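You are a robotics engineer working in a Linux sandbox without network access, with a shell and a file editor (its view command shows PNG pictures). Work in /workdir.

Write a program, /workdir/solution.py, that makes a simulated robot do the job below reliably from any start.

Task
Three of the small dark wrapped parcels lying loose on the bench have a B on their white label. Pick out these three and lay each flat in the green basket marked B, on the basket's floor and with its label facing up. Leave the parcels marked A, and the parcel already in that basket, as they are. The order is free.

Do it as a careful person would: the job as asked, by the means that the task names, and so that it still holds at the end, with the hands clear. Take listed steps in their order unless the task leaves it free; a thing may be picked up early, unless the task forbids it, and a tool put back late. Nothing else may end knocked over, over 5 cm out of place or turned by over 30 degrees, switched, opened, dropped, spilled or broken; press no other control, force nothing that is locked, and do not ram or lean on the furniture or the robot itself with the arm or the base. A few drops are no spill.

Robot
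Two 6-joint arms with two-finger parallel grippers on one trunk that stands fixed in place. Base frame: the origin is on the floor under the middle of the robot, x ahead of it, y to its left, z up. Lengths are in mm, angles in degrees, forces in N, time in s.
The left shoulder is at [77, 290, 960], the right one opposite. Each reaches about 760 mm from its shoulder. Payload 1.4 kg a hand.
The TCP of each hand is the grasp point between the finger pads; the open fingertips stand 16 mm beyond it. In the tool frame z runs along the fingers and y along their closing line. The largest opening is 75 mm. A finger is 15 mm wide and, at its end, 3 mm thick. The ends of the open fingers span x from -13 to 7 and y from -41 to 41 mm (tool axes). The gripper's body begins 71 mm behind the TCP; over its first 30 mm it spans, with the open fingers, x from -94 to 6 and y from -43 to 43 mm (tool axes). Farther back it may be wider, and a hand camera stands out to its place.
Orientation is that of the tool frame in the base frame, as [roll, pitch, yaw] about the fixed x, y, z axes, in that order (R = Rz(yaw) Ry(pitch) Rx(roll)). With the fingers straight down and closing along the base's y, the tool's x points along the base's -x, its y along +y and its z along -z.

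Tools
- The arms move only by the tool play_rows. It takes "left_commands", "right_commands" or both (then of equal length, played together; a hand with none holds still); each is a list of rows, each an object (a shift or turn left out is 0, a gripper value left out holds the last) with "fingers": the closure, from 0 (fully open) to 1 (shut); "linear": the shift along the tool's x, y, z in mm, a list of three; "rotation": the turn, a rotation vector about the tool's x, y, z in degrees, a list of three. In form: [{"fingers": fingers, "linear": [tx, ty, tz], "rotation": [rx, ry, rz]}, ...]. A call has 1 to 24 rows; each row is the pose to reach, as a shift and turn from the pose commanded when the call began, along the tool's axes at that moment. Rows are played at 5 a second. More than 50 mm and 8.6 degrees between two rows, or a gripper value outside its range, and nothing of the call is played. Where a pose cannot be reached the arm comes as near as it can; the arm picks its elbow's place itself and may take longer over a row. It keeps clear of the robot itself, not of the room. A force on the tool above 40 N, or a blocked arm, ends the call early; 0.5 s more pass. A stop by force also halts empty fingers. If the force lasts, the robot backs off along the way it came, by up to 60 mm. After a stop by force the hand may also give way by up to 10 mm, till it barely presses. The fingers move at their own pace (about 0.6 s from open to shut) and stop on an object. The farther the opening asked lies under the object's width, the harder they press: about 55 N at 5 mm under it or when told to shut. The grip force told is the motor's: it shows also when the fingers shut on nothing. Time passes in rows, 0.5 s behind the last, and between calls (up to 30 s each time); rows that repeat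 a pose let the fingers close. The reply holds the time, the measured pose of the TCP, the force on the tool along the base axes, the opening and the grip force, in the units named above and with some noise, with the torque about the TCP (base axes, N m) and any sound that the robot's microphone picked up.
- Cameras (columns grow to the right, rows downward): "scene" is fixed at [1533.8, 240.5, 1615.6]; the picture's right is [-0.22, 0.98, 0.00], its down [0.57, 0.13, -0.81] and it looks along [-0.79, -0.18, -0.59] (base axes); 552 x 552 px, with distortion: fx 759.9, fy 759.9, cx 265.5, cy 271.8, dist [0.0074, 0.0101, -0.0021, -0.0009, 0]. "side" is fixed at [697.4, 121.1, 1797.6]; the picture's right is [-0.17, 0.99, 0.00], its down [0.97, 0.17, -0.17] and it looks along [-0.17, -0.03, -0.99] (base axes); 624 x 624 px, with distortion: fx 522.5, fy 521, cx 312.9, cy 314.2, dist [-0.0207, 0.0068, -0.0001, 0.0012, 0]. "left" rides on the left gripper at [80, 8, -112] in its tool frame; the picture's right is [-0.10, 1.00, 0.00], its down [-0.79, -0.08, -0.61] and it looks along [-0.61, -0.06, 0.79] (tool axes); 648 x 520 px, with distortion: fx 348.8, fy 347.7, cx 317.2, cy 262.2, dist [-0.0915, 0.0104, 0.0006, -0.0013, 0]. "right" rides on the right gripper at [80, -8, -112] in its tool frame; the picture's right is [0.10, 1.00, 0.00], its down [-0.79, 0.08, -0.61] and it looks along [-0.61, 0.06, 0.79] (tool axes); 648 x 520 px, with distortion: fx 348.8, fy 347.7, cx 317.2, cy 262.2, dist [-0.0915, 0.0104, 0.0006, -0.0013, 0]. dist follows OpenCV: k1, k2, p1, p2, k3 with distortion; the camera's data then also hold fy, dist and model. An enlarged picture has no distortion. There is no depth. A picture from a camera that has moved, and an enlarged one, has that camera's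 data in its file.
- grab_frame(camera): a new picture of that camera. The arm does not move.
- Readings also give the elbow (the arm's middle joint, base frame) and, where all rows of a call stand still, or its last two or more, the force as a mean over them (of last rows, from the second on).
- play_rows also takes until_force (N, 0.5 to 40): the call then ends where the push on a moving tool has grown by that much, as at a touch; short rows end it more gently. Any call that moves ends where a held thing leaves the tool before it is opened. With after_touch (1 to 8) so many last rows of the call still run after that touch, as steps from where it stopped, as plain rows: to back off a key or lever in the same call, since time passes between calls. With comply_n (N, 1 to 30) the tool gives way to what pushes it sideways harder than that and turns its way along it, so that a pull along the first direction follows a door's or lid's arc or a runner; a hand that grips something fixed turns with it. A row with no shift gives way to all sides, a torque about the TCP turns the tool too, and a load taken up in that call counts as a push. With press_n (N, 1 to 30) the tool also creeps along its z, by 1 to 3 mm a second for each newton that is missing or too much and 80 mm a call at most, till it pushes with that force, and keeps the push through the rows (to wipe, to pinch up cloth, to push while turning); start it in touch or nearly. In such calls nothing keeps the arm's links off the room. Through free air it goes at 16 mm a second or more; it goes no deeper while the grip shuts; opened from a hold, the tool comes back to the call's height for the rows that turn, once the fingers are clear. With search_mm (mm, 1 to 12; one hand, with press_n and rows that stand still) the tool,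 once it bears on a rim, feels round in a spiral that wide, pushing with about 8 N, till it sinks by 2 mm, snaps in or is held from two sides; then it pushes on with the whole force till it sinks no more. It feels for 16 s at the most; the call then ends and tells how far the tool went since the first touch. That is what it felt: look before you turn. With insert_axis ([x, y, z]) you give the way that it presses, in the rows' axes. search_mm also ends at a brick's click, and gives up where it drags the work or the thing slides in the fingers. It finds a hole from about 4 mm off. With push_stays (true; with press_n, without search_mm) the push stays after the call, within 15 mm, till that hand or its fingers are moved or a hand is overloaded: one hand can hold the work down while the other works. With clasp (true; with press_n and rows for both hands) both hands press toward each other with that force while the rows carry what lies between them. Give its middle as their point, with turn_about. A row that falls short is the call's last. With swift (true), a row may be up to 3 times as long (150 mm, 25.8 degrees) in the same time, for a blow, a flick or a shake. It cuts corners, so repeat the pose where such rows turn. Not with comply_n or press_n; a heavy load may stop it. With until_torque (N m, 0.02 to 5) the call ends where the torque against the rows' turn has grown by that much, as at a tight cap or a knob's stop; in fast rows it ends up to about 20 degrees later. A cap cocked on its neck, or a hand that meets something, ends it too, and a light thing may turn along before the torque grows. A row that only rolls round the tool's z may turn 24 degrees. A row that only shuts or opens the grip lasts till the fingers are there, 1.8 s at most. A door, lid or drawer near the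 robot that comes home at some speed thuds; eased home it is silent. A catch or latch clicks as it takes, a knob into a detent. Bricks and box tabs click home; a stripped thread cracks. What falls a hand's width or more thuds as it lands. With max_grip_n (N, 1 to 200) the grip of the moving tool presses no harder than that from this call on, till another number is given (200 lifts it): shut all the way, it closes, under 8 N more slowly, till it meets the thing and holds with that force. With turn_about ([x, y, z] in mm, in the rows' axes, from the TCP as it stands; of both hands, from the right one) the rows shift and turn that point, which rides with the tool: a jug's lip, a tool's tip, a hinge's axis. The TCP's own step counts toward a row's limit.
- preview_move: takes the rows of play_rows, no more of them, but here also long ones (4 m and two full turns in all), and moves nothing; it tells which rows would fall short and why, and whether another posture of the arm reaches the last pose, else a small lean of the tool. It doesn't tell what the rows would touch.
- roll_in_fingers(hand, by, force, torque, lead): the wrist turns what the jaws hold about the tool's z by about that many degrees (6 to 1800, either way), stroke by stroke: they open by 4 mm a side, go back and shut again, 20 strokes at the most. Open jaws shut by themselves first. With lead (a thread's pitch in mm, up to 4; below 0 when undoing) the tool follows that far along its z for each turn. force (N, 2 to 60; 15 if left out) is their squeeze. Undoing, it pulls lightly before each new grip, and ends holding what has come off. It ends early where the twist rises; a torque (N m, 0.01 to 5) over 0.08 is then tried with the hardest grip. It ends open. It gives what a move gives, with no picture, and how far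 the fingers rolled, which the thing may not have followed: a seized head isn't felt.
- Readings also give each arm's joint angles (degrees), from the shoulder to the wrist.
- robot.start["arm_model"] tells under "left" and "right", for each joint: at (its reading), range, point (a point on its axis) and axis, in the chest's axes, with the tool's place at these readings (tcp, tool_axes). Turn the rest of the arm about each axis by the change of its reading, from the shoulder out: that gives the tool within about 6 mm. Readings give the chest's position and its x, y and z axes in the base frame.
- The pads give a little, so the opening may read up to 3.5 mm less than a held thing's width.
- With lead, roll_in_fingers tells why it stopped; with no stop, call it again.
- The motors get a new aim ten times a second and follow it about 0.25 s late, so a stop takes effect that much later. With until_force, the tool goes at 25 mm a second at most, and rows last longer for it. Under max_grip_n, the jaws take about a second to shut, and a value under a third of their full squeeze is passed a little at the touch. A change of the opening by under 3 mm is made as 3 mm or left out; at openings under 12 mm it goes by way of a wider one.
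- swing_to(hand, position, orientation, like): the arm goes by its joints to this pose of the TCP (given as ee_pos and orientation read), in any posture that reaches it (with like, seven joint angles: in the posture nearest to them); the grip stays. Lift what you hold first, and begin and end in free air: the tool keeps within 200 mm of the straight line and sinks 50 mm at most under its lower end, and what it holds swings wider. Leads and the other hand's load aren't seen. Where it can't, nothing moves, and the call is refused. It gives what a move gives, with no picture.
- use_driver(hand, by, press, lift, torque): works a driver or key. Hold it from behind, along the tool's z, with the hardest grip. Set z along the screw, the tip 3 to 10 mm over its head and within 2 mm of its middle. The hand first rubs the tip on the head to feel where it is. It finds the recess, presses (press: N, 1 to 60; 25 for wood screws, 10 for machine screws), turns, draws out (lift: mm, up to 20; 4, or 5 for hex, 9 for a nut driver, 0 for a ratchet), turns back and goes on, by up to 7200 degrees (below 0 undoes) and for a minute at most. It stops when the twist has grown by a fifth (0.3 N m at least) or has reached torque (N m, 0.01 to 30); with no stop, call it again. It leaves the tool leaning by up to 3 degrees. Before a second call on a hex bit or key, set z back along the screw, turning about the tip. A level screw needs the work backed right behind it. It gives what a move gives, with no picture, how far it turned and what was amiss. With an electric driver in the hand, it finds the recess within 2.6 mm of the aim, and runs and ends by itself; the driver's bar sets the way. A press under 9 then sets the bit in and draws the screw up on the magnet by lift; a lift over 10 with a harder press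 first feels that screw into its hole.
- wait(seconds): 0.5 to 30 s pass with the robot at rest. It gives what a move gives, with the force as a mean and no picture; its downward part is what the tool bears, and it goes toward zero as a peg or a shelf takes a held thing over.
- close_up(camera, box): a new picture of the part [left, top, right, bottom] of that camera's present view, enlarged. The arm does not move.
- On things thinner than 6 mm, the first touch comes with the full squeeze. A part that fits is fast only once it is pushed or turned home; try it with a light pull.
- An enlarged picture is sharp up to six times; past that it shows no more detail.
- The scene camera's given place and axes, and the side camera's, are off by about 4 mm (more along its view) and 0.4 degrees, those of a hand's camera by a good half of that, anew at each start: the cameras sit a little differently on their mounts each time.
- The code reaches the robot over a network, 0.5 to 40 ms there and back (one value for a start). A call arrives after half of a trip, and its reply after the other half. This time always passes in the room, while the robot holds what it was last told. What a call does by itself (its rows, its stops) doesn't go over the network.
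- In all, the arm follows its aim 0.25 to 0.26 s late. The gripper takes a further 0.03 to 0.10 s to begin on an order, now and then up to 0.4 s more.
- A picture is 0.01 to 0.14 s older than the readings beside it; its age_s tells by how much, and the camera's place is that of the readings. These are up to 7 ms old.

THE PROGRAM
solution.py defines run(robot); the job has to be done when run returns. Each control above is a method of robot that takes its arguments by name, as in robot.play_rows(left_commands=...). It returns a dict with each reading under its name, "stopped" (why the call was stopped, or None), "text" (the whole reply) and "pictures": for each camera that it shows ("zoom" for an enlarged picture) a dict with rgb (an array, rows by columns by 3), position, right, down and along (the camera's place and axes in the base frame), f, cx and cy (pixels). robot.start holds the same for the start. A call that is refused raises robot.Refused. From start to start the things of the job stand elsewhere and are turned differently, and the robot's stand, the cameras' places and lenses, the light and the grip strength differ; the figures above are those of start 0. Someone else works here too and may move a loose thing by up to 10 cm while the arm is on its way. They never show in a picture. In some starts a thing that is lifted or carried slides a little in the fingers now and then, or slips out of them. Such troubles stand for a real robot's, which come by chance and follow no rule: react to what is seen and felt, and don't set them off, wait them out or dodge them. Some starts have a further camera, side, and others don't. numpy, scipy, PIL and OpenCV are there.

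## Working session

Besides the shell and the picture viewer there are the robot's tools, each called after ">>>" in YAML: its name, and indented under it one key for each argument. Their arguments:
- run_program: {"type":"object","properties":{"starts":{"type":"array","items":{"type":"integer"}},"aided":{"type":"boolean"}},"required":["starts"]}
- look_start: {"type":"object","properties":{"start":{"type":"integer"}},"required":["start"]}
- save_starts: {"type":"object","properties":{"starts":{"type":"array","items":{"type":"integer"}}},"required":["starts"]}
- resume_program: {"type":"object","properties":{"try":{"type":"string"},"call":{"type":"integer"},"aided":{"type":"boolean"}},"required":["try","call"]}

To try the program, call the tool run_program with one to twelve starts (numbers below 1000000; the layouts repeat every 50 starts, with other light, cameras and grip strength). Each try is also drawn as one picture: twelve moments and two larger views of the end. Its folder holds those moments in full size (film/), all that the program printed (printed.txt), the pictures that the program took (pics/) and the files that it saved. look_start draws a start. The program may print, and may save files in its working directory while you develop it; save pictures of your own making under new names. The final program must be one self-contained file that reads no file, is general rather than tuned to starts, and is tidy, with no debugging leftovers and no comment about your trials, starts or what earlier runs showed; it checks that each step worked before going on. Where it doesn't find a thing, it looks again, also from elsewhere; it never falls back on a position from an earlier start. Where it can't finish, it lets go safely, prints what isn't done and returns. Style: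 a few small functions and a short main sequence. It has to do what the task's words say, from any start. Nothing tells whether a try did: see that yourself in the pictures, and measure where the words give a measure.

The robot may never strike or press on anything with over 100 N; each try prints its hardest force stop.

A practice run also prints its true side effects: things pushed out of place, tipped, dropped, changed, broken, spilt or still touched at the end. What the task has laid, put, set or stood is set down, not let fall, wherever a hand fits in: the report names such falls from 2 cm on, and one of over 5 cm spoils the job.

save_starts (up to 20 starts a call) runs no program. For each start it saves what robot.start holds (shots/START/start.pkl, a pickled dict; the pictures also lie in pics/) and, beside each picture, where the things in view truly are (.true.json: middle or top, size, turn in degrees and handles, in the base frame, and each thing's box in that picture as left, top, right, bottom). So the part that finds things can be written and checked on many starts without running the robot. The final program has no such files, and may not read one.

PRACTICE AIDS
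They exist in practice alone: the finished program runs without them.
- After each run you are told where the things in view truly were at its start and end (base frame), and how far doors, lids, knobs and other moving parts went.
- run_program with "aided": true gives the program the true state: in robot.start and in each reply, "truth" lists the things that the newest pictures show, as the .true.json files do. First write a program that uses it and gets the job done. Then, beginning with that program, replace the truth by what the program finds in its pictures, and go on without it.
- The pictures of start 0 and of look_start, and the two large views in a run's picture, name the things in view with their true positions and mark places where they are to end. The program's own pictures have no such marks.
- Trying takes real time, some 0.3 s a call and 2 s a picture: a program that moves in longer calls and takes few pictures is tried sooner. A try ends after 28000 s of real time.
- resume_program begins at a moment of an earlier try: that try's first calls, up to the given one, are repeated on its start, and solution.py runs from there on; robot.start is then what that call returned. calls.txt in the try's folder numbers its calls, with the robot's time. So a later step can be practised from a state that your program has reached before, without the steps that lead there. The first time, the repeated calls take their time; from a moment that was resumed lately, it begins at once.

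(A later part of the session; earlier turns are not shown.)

>>> run_program:
  starts: [30,31,32,33,34,35,36,37,38,39]

```text
start 30: the program ran to its end; ended at 183 s after 122 calls; force stops 0; side effects: none; picture: runs/031_start30/film.png
truly, at the start (base frame, mm): 8 by 4 by 2 cm boxed parcel middle [527.0, 245.0, 762.0], turned -90.0 degrees; basket middle [590.0, 30.0, 800.0], turned -90.0 degrees; 9 by 6 by 3 cm bundled parcel middle [617.0, 234.0, 767.0], turned 87.0 degrees; 11 by 5 by 4 cm bundled parcel middle [418.0, -190.0, 771.0], turned 73.0 degrees; unsealed soft mailer middle [520.0, 618.0, 765.0], turned -90.0 degrees
truly, at the end (base frame, mm): 8 by 4 by 2 cm boxed parcel middle [494.0, 60.0, 765.0], turned -2.0 degrees; basket middle [590.0, 30.0, 800.0], turned -90.0 degrees; 9 by 6 by 3 cm bundled parcel middle [575.0, 76.0, 770.0], turned 87.0 degrees; 11 by 5 by 4 cm bundled parcel middle [510.0, -11.0, 775.0], turned -2.0 degrees; unsealed soft mailer middle [520.0, 618.0, 765.0], turned -90.0 degrees
truly, parts that move: parcel counter add key slides from 0 (shut) to 2 (open) mm: -0 at the start, -0 to -0 on the way, -0 at the end; parcel counter clear key slides from 0 (shut) to 2 (open) mm: -0 at the start, -0 to -0 on the way, -0 at the end; label printer print key slides from 0 (shut) to 2 (open) mm: -0 at the start, -0 to -0 on the way, -0 at the end; parcel scale tare button slides from 0 (shut) to 2 (open) mm: -0 at the start, -0 to -0 on the way, -0 at the end
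Trying again: the parcel slipped out.
All parcels marked B lie flat and label up in the basket.

start 31: the program ran to its end; ended at 213 s after 137 calls; force stops 0; side effects: none; picture: runs/031_start31/film.png
truly, at the start (base frame, mm): 8 by 4 by 2 cm boxed parcel middle [586.0, 293.0, 762.0], turned 35.0 degrees; basket middle [640.0, -20.0, 800.0], turned -90.0 degrees; 9 by 6 by 3 cm bundled parcel middle [689.0, 271.0, 767.0], turned -120.0 degrees; 11 by 5 by 4 cm bundled parcel middle [613.0, -235.0, 771.0], turned -167.0 degrees; unsealed soft mailer middle [570.0, 568.0, 765.0], turned -90.0 degrees
truly, at the end (base frame, mm): 8 by 4 by 2 cm boxed parcel middle [620.0, 33.0, 765.0], turned -81.0 degrees; basket middle [640.0, -20.0, 800.0], turned -90.0 degrees; 9 by 6 by 3 cm bundled parcel middle [554.0, 4.0, 770.0], turned -175.0 degrees; 11 by 5 by 4 cm bundled parcel middle [579.0, -80.0, 775.0], turned -172.0 degrees; unsealed soft mailer middle [570.0, 568.0, 765.0], turned -90.0 degrees
truly, parts that move: parcel counter add key slides from 0 (shut) to 2 (open) mm: -0 at the start, -0 to -0 on the way, -0 at the end; parcel counter clear key slides from 0 (shut) to 2 (open) mm: -0 at the start, -0 to -0 on the way, -0 at the end; label printer print key slides from 0 (shut) to 2 (open) mm: -0 at the start, -0 to -0 on the way, -0 at the end; label printer power key slides from 0 (shut) to 2 (open) mm: -0 at the start, -0 to -0 on the way, -0 at the end; label printer lid turns from 0 (shut) to 105 (open) degrees: -0 at the start, -0 to -0 on the way, -0 at the end; parcel scale tare button slides from 0 (shut) to 2 (open) mm: -0 at the start, -0 to -0 on the way, -0 at the end
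Trying again: the fingers did not come to rest on the parcel.
Trying again: a parcel is not where it was.
All parcels marked B lie flat and label up in the basket.

start 32: the program ran to its end; ended at 264 s after 170 calls; force stops 0; side effects: none; picture: runs/031_start32/film.png
truly, at the start (base frame, mm): 8 by 4 by 2 cm boxed parcel middle [407.0, 174.0, 762.0], turned -136.0 degrees; basket middle [590.0, -20.0, 800.0], turned -90.0 degrees; 9 by 6 by 3 cm bundled parcel middle [728.0, 191.0, 767.0], turned 57.0 degrees; 11 by 5 by 4 cm bundled parcel middle [540.0, -262.0, 771.0], turned 75.0 degrees; 13 by 7 by 5 cm bundled parcel middle [675.0, 16.0, 778.0], turned -90.0 degrees
truly, at the end (base frame, mm): 8 by 4 by 2 cm boxed parcel middle [511.0, -69.0, 765.0], turned -178.0 degrees; basket middle [590.0, -22.0, 800.0], turned -89.0 degrees; 9 by 6 by 3 cm bundled parcel middle [516.0, 18.0, 770.0], turned -4.0 degrees; 11 by 5 by 4 cm bundled parcel middle [590.0, -42.0, 775.0], turned 88.0 degrees
truly, parts that move: parcel counter add key slides from 0 (shut) to 2 (open) mm: -0 at the start, -0 to -0 on the way, -0 at the end; parcel counter clear key slides from 0 (shut) to 2 (open) mm: -0 at the start, -0 to -0 on the way, -0 at the end; parcel scale tare button slides from 0 (shut) to 2 (open) mm: -0 at the start, -0 to -0 on the way, -0 at the end; label printer lid turns from 0 (shut) to 105 (open) degrees: -0 at the start, -0 to -0 on the way, -0 at the end; label printer print key slides from 0 (shut) to 2 (open) mm: -0 at the start, -0 to -0 on the way, -0 at the end; label printer power key slides from 0 (shut) to 2 (open) mm: -0 at the start, -0 to -0 on the way, -0 at the end
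Trying again: a parcel is not where it was.
Trying again: a parcel is not where it was.
All parcels marked B lie flat and label up in the basket.

start 33: the program ran to its end; ended at 155 s after 103 calls; force stops 0; side effects: none; picture: runs/031_start33/film.png
truly, at the start (base frame, mm): 8 by 4 by 2 cm boxed parcel middle [368.0, 227.0, 762.0], turned -148.0 degrees; basket middle [540.0, -20.0, 800.0], turned -90.0 degrees; 9 by 6 by 3 cm bundled parcel middle [523.0, 248.0, 767.0], turned 77.0 degrees; 11 by 5 by 4 cm bundled parcel middle [497.0, -336.0, 771.0], turned 32.0 degrees; 13 by 7 by 5 cm bundled parcel middle [625.0, 16.0, 778.0], turned -90.0 degrees; 10 by 3 by 7 cm boxed parcel middle [666.0, -313.0, 783.0], turned -160.0 degrees
truly, at the end (base frame, mm): 8 by 4 by 2 cm boxed parcel middle [455.0, -85.0, 765.0], turned 178.0 degrees; basket middle [540.0, -20.0, 800.0], turned -90.0 degrees; 9 by 6 by 3 cm bundled parcel middle [466.0, 19.0, 770.0], turned -90.0 degrees; 11 by 5 by 4 cm bundled parcel middle [544.0, -60.0, 775.0], turned 96.0 degrees; unsealed soft mailer middle [470.0, 568.0, 765.0], turned -90.0 degrees; 13 by 6 by 4 cm bundled parcel middle [626.0, -441.0, 772.0], turned -62.0 degrees
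truly, parts that move: parcel counter add key slides from 0 (shut) to 2 (open) mm: -0 at the start, -0 to -0 on the way, -0 at the end; parcel counter clear key slides from 0 (shut) to 2 (open) mm: -0 at the start, -0 to -0 on the way, -0 at the end; label printer print key slides from 0 (shut) to 2 (open) mm: -0 at the start, -0 to -0 on the way, -0 at the end; parcel scale tare button slides from 0 (shut) to 2 (open) mm: -0 at the start, -0 to -0 on the way, -0 at the end
All parcels marked B lie flat and label up in the basket.

start 34: the program ran to its end; ended at 188 s after 126 calls; force stops 0; side effects: none; picture: runs/031_start34/film.png
truly, at the start (base frame, mm): 8 by 4 by 2 cm boxed parcel middle [477.0, 335.0, 762.0], turned -66.0 degrees; basket middle [640.0, 30.0, 800.0], turned -90.0 degrees; 9 by 6 by 3 cm bundled parcel middle [734.0, 253.0, 767.0], turned 13.0 degrees; 11 by 5 by 4 cm bundled parcel middle [492.0, -194.0, 771.0], turned 176.0 degrees; unsealed soft mailer middle [570.0, 618.0, 765.0], turned -90.0 degrees
truly, at the end (base frame, mm): 8 by 4 by 2 cm boxed parcel middle [624.0, 95.0, 765.0], turned -77.0 degrees; basket middle [640.0, 30.0, 800.0], turned -90.0 degrees; 9 by 6 by 3 cm bundled parcel middle [560.0, 67.0, 770.0], turned 4.0 degrees; 11 by 5 by 4 cm bundled parcel middle [578.0, -9.0, 775.0], turned 178.0 degrees; unsealed soft mailer middle [570.0, 618.0, 765.0], turned -90.0 degrees
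truly, parts that move: parcel counter add key slides from 0 (shut) to 2 (open) mm: -0 at the start, -0 to -0 on the way, -0 at the end; parcel counter clear key slides from 0 (shut) to 2 (open) mm: -0 at the start, -0 to -0 on the way, -0 at the end; label printer print key slides from 0 (shut) to 2 (open) mm: -0 at the start, -0 to -0 on the way, -0 at the end; parcel scale tare button slides from 0 (shut) to 2 (open) mm: -0 at the start, -0 to -0 on the way, -0 at the end; label printer lid turns from 0 (shut) to 105 (open) degrees: -0 at the start, -0 to -0 on the way, -0 at the end; label printer power key slides from 0 (shut) to 2 (open) mm: -0 at the start, -0 to -0 on the way, -0 at the end
Trying again: a parcel is not where it was.
All parcels marked B lie flat and label up in the basket.

start 35: the program ran to its end; ended at 243 s after 156 calls; force stops 0; side effects: none; picture: runs/031_start35/film.png
truly, at the start (base frame, mm): 8 by 4 by 2 cm boxed parcel middle [449.0, 274.0, 762.0], turned -98.0 degrees; basket middle [590.0, -20.0, 800.0], turned -90.0 degrees; 9 by 6 by 3 cm bundled parcel middle [726.0, 215.0, 767.0], turned -91.0 degrees; 11 by 5 by 4 cm bundled parcel middle [418.0, -278.0, 771.0], turned -27.0 degrees; unsealed soft mailer middle [520.0, 568.0, 765.0], turned -90.0 degrees
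truly, at the end (base frame, mm): 8 by 4 by 2 cm boxed parcel middle [505.0, 27.0, 765.0], turned 165.0 degrees; basket middle [590.0, -21.0, 800.0], turned -90.0 degrees; 9 by 6 by 3 cm bundled parcel middle [514.0, -65.0, 770.0], turned -1.0 degrees; 11 by 5 by 4 cm bundled parcel middle [590.0, -74.0, 775.0], turned 88.0 degrees; unsealed soft mailer middle [520.0, 568.0, 765.0], turned -90.0 degrees
truly, parts that move: parcel counter add key slides from 0 (shut) to 2 (open) mm: -0 at the start, -0 to -0 on the way, -0 at the end; parcel counter clear key slides from 0 (shut) to 2 (open) mm: -0 at the start, -0 to -0 on the way, -0 at the end; parcel scale tare button slides from 0 (shut) to 2 (open) mm: -0 at the start, -0 to -0 on the way, -0 at the end; label printer lid turns from 0 (shut) to 105 (open) degrees: -0 at the start, -0 to -0 on the way, -0 at the end; label printer print key slides from 0 (shut) to 2 (open) mm: -0 at the start, -0 to -0 on the way, -0 at the end
Trying again: the fingers did not come to rest on the parcel.
Trying again: the fingers did not come to rest on the parcel.
Trying again: a parcel is not where it was.
Trying again: a parcel is not where it was.
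All parcels marked B lie flat and label up in the basket.

start 36: the program ran to its end; ended at 181 s after 121 calls; force stops 0; side effects: none; picture: runs/031_start36/film.png
truly, at the start (base frame, mm): 8 by 4 by 2 cm boxed parcel middle [551.0, 297.0, 762.0], turned 0.0 degrees; basket middle [590.0, -20.0, 800.0], turned -90.0 degrees; 9 by 6 by 3 cm bundled parcel middle [556.0, 190.0, 767.0], turned -105.0 degrees; 11 by 5 by 4 cm bundled parcel middle [589.0, -240.0, 771.0], turned 13.0 degrees; unsealed soft mailer middle [520.0, 568.0, 765.0], turned -90.0 degrees
truly, at the end (base frame, mm): 8 by 4 by 2 cm boxed parcel middle [509.0, 23.0, 765.0], turned -5.0 degrees; basket middle [590.0, -20.0, 800.0], turned -90.0 degrees; 9 by 6 by 3 cm bundled parcel middle [586.0, 23.0, 770.0], turned -91.0 degrees; 11 by 5 by 4 cm bundled parcel middle [517.0, -64.0, 775.0], turned -6.0 degrees; unsealed soft mailer middle [520.0, 568.0, 765.0], turned -90.0 degrees
truly, parts that move: parcel counter add key slides from 0 (shut) to 2 (open) mm: -0 at the start, -0 to -0 on the way, -0 at the end; parcel counter clear key slides from 0 (shut) to 2 (open) mm: -0 at the start, -0 to -0 on the way, -0 at the end; label printer print key slides from 0 (shut) to 2 (open) mm: -0 at the start, -0 to -0 on the way, -0 at the end; label printer power key slides from 0 (shut) to 2 (open) mm: -0 at the start, -0 to -0 on the way, -0 at the end; label printer lid turns from 0 (shut) to 105 (open) degrees: -0 at the start, -0 to -0 on the way, -0 at the end
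Trying again: the parcel slipped out.
All parcels marked B lie flat and label up in the basket.

start 37: the program ran to its end; ended at 154 s after 97 calls; force stops 0; side effects: none; picture: runs/031_start37/film.png
truly, at the start (base frame, mm): 8 by 4 by 2 cm boxed parcel middle [502.0, 243.0, 762.0], turned -162.0 degrees; basket middle [640.0, -20.0, 800.0], turned -90.0 degrees; 9 by 6 by 3 cm bundled parcel middle [638.0, 358.0, 767.0], turned 5.0 degrees; 11 by 5 by 4 cm bundled parcel middle [613.0, -259.0, 771.0], turned -40.0 degrees; unsealed soft mailer middle [570.0, 568.0, 765.0], turned -90.0 degrees
truly, at the end (base frame, mm): 8 by 4 by 2 cm boxed parcel middle [563.0, 22.0, 765.0], turned -177.0 degrees; basket middle [640.0, -20.0, 800.0], turned -90.0 degrees; 9 by 6 by 3 cm bundled parcel middle [559.0, -64.0, 770.0], turned -5.0 degrees; 11 by 5 by 4 cm bundled parcel middle [634.0, -51.0, 775.0], turned 83.0 degrees; unsealed soft mailer middle [570.0, 568.0, 765.0], turned -90.0 degrees
truly, parts that move: parcel counter add key slides from 0 (shut) to 2 (open) mm: -0 at the start, -0 to -0 on the way, -0 at the end; parcel counter clear key slides from 0 (shut) to 2 (open) mm: -0 at the start, -0 to -0 on the way, -0 at the end; label printer print key slides from 0 (shut) to 2 (open) mm: -0 at the start, -0 to -0 on the way, -0 at the end; label printer power key slides from 0 (shut) to 2 (open) mm: -0 at the start, -0 to -0 on the way, -0 at the end; label printer lid turns from 0 (shut) to 105 (open) degrees: -0 at the start, -0 to -0 on the way, -0 at the end
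All parcels marked B lie flat and label up in the basket.

start 38: the program ran to its end; ended at 667 s after 393 calls; force stops 0; side effects: none; picture: runs/031_start38/film.png
truly, at the start (base frame, mm): 8 by 4 by 2 cm boxed parcel middle [482.0, 202.0, 762.0], turned -93.0 degrees; basket middle [590.0, -70.0, 800.0], turned -90.0 degrees; 9 by 6 by 3 cm bundled parcel middle [565.0, 188.0, 767.0], turned -59.0 degrees; 11 by 5 by 4 cm bundled parcel middle [472.0, -334.0, 771.0], turned -16.0 degrees; unsealed soft mailer middle [520.0, 518.0, 765.0], turned -90.0 degrees; 13 by 7 by 5 cm bundled parcel middle [675.0, -34.0, 778.0], turned -90.0 degrees
truly, at the end (base frame, mm): 8 by 4 by 2 cm boxed parcel middle [544.0, -39.0, 765.0], turned -106.0 degrees; basket middle [586.0, -83.0, 800.0], turned -86.0 degrees; 9 by 6 by 3 cm bundled parcel middle [508.0, -112.0, 770.0], turned 169.0 degrees; 11 by 5 by 4 cm bundled parcel middle [590.0, -115.0, 775.0], turned 100.0 degrees; unsealed soft mailer middle [520.0, 518.0, 765.0], turned -90.0 degrees
truly, parts that move: parcel counter add key slides from 0 (shut) to 2 (open) mm: -0 at the start, -0 to -0 on the way, -0 at the end; parcel counter clear key slides from 0 (shut) to 2 (open) mm: -0 at the start, -0 to -0 on the way, -0 at the end; label printer print key slides from 0 (shut) to 2 (open) mm: -0 at the start, -0 to -0 on the way, -0 at the end; label printer power key slides from 0 (shut) to 2 (open) mm: -0 at the start, -0 to -0 on the way, -0 at the end; label printer lid turns from 0 (shut) to 105 (open) degrees: -0 at the start, -0 to -0 on the way, -0 at the end; parcel scale tare button slides from 0 (shut) to 2 (open) mm: -0 at the start, -0 to -0 on the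 way, -0 at the end
Trying again: the parcel slipped out.
Trying again: the parcel slipped out.
Trying again: the parcel slipped out.
All parcels marked B lie flat and label up in the basket.

start 39: the program ran to its end; ended at 240 s after 160 calls; force stops 0; side effects: none; picture: runs/031_start39/film.png
truly, at the start (base frame, mm): 8 by 4 by 2 cm boxed parcel middle [479.0, 285.0, 762.0], turned -173.0 degrees; basket middle [640.0, 30.0, 800.0], turned -90.0 degrees; 9 by 6 by 3 cm bundled parcel middle [767.0, 256.0, 767.0], turned -62.0 degrees; 11 by 5 by 4 cm bundled parcel middle [499.0, -307.0, 771.0], turned 145.0 degrees; unsealed soft mailer middle [570.0, 618.0, 765.0], turned -90.0 degrees
truly, at the end (base frame, mm): 8 by 4 by 2 cm boxed parcel middle [639.0, 71.0, 765.0], turned 95.0 degrees; basket middle [640.0, 30.0, 800.0], turned -90.0 degrees; 9 by 6 by 3 cm bundled parcel middle [559.0, 62.0, 770.0], turned 5.0 degrees; 11 by 5 by 4 cm bundled parcel middle [562.0, -17.0, 775.0], turned 176.0 degrees; unsealed soft mailer middle [570.0, 618.0, 765.0], turned -90.0 degrees
truly, parts that move: parcel counter add key slides from 0 (shut) to 2 (open) mm: -0 at the start, -0 to -0 on the way, -0 at the end; parcel counter clear key slides from 0 (shut) to 2 (open) mm: -0 at the start, -0 to -0 on the way, -0 at the end; label printer print key slides from 0 (shut) to 2 (open) mm: -0 at the start, -0 to -0 on the way, -0 at the end; parcel scale tare button slides from 0 (shut) to 2 (open) mm: -0 at the start, -0 to -0 on the way, -0 at the end; label printer power key slides from 0 (shut) to 2 (open) mm: -0 at the start, -0 to -0 on the way, -0 at the end; label printer lid turns from 0 (shut) to 105 (open)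 degrees: -0 at the start, -0 to -0 on the way, -0 at the end
Trying again: the parcel slipped out.
Trying again: the parcel slipped out.
All parcels marked B lie flat and label up in the basket.
```

```bash
cd /workdir && md5sum solution.py && ls runs | tail -15 && ls runs/031_start30 runs/031_start30/film && cat dev/cs.py | head -40
```

```text
c3f3aba88e747d0faede6661f37a4295  solution.py
030_start259
030_start264
030_start266
030_start268
030_start271
031_start30
031_start31
031_start32
031_start33
031_start34
031_start35
031_start36
031_start37
031_start38
031_start39
runs/031_start30:
calls.txt
film
film.png
pics
printed.txt
solution.py

runs/031_start30/film:
00_0s.png
01_16s.png
02_35s.png
03_48s.png
04_63s.png
05_82s.png
06_99s.png
07_112s.png
08_133s.png
09_141s.png
10_169s.png
11_183s.png
import sys,pickle,glob; sys.path.insert(0,'/workdir')
import numpy as np,cv2,sol as S
np.set_printoptions(suppress=True,precision=2,linewidth=200)
def items():
    for f in sorted(glob.glob('/workdir/dev/cset/*.pkl')): yield from pickle.load(open(f,'rb'))
def view(d):
    pic=dict(d['pic'],rgb=cv2.imdecode(d['pic']['rgb'],1)); v=S.View(pic); v.p,v.R,v.fingers=d['p'],d['R'],d['fingers']
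    v.rgb=cv2.undistort(pic['rgb'],v.K,np.array(pic['dist'],float)); return v
def mont(ims,cols,name='v1.png'):
    H=max(i.shape[0] for i in ims);W=max(i.shape[1] for i in ims); ims=[np.pad(i,((0,H-i.shape[0]),(0,W-i.shape[1]),(0,0))) for i in ims]
    while len(ims)%cols: ims.append(0*ims[0])
    cv2.imwrite('/workdir/dev/'+name,np.vstack([np.hstack(ims[i:i+cols]) for i in range(0,len(ims),cols)])[...,::-1])
```

View /workdir/runs/031_start38/film.png

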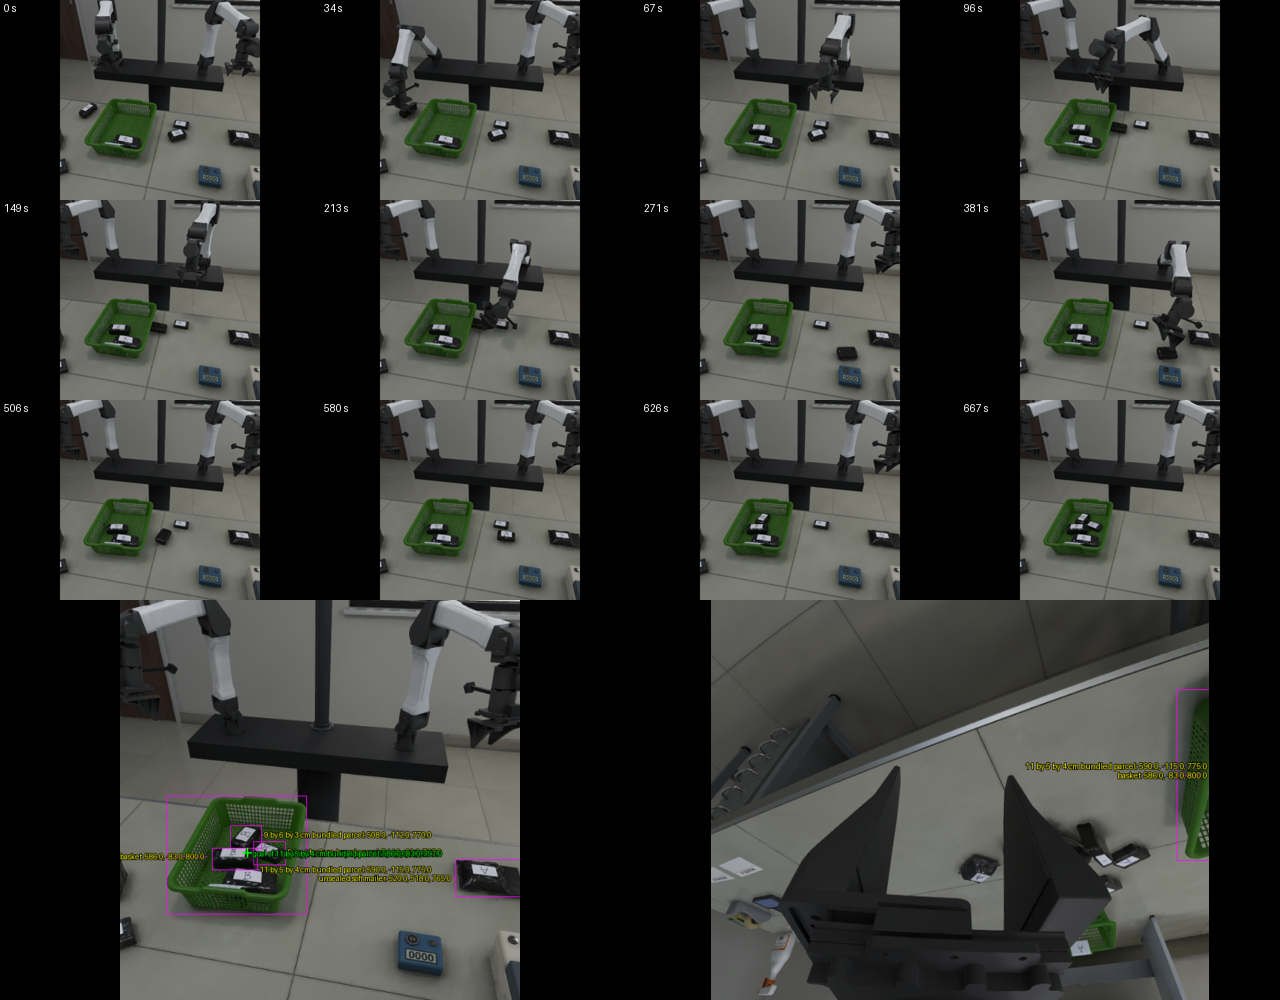

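```bash
cd /workdir && cat runs/031_start38/printed.txt; python3 -c "
from PIL import Image
import glob
for f in sorted(glob.glob('runs/031_start*/film.png')): print(f, Image.open(f).size)
print(Image.open('runs/031_start30/film/11_183s.png').size)"; ls runs/031_start38/pics | tail -12
```

```text
Trying again: the parcel slipped out.
Trying again: the parcel slipped out.
Trying again: the parcel slipped out.
All parcels marked B lie flat and label up in the basket.
runs/031_start30/film.png (1280, 1000)
runs/031_start31/film.png (1280, 1000)
runs/031_start32/film.png (1280, 1000)
runs/031_start33/film.png (1280, 1000)
runs/031_start34/film.png (1280, 1000)
runs/031_start35/film.png (1280, 1000)
runs/031_start36/film.png (1280, 1000)
runs/031_start37/film.png (1280, 1000)
runs/031_start38/film.png (1280, 1000)
runs/031_start39/film.png (1280, 1000)
(640, 400)
411_zoom.json
411_zoom.png
413_left.json
413_left.png
418_left.json
418_left.png
427_left.json
427_left.png
438_scene.json
438_scene.png
439_zoom.json
439_zoom.png
```

```bash
cd /workdir && cat > dev/ends.py <<'E'
import sys,glob,cv2,numpy as np
ims=[]
for d in sorted(glob.glob('/workdir/runs/%s_start*'%sys.argv[1])):
    z=sorted(glob.glob(d+'/pics/*_zoom.png'))[-1]
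    im=cv2.imread(z); s=420/max(im.shape[:2]); im=cv2.resize(im,None,fx=s,fy=s,interpolation=cv2.INTER_AREA)
    im=np.pad(im,((0,420-im.shape[0]),(0,420-im.shape[1]),(0,0)))
    n=len(open(d+'/calls.txt').read().splitlines())
    cv2.putText(im,d.split('start')[-1]+' '+z.split('/')[-1]+' /%d'%n,(5,20),0,0.6,(0,255,255),2)
    ims.append(im)
while len(ims)%4: ims.append(0*ims[0])
cv2.imwrite('/workdir/dev/ends_%s.png'%sys.argv[1],np.vstack([np.hstack(ims[i:i+4]) for i in range(0,len(ims),4)]))
E
python3 dev/ends.py 031
```

```text
(no output)
```

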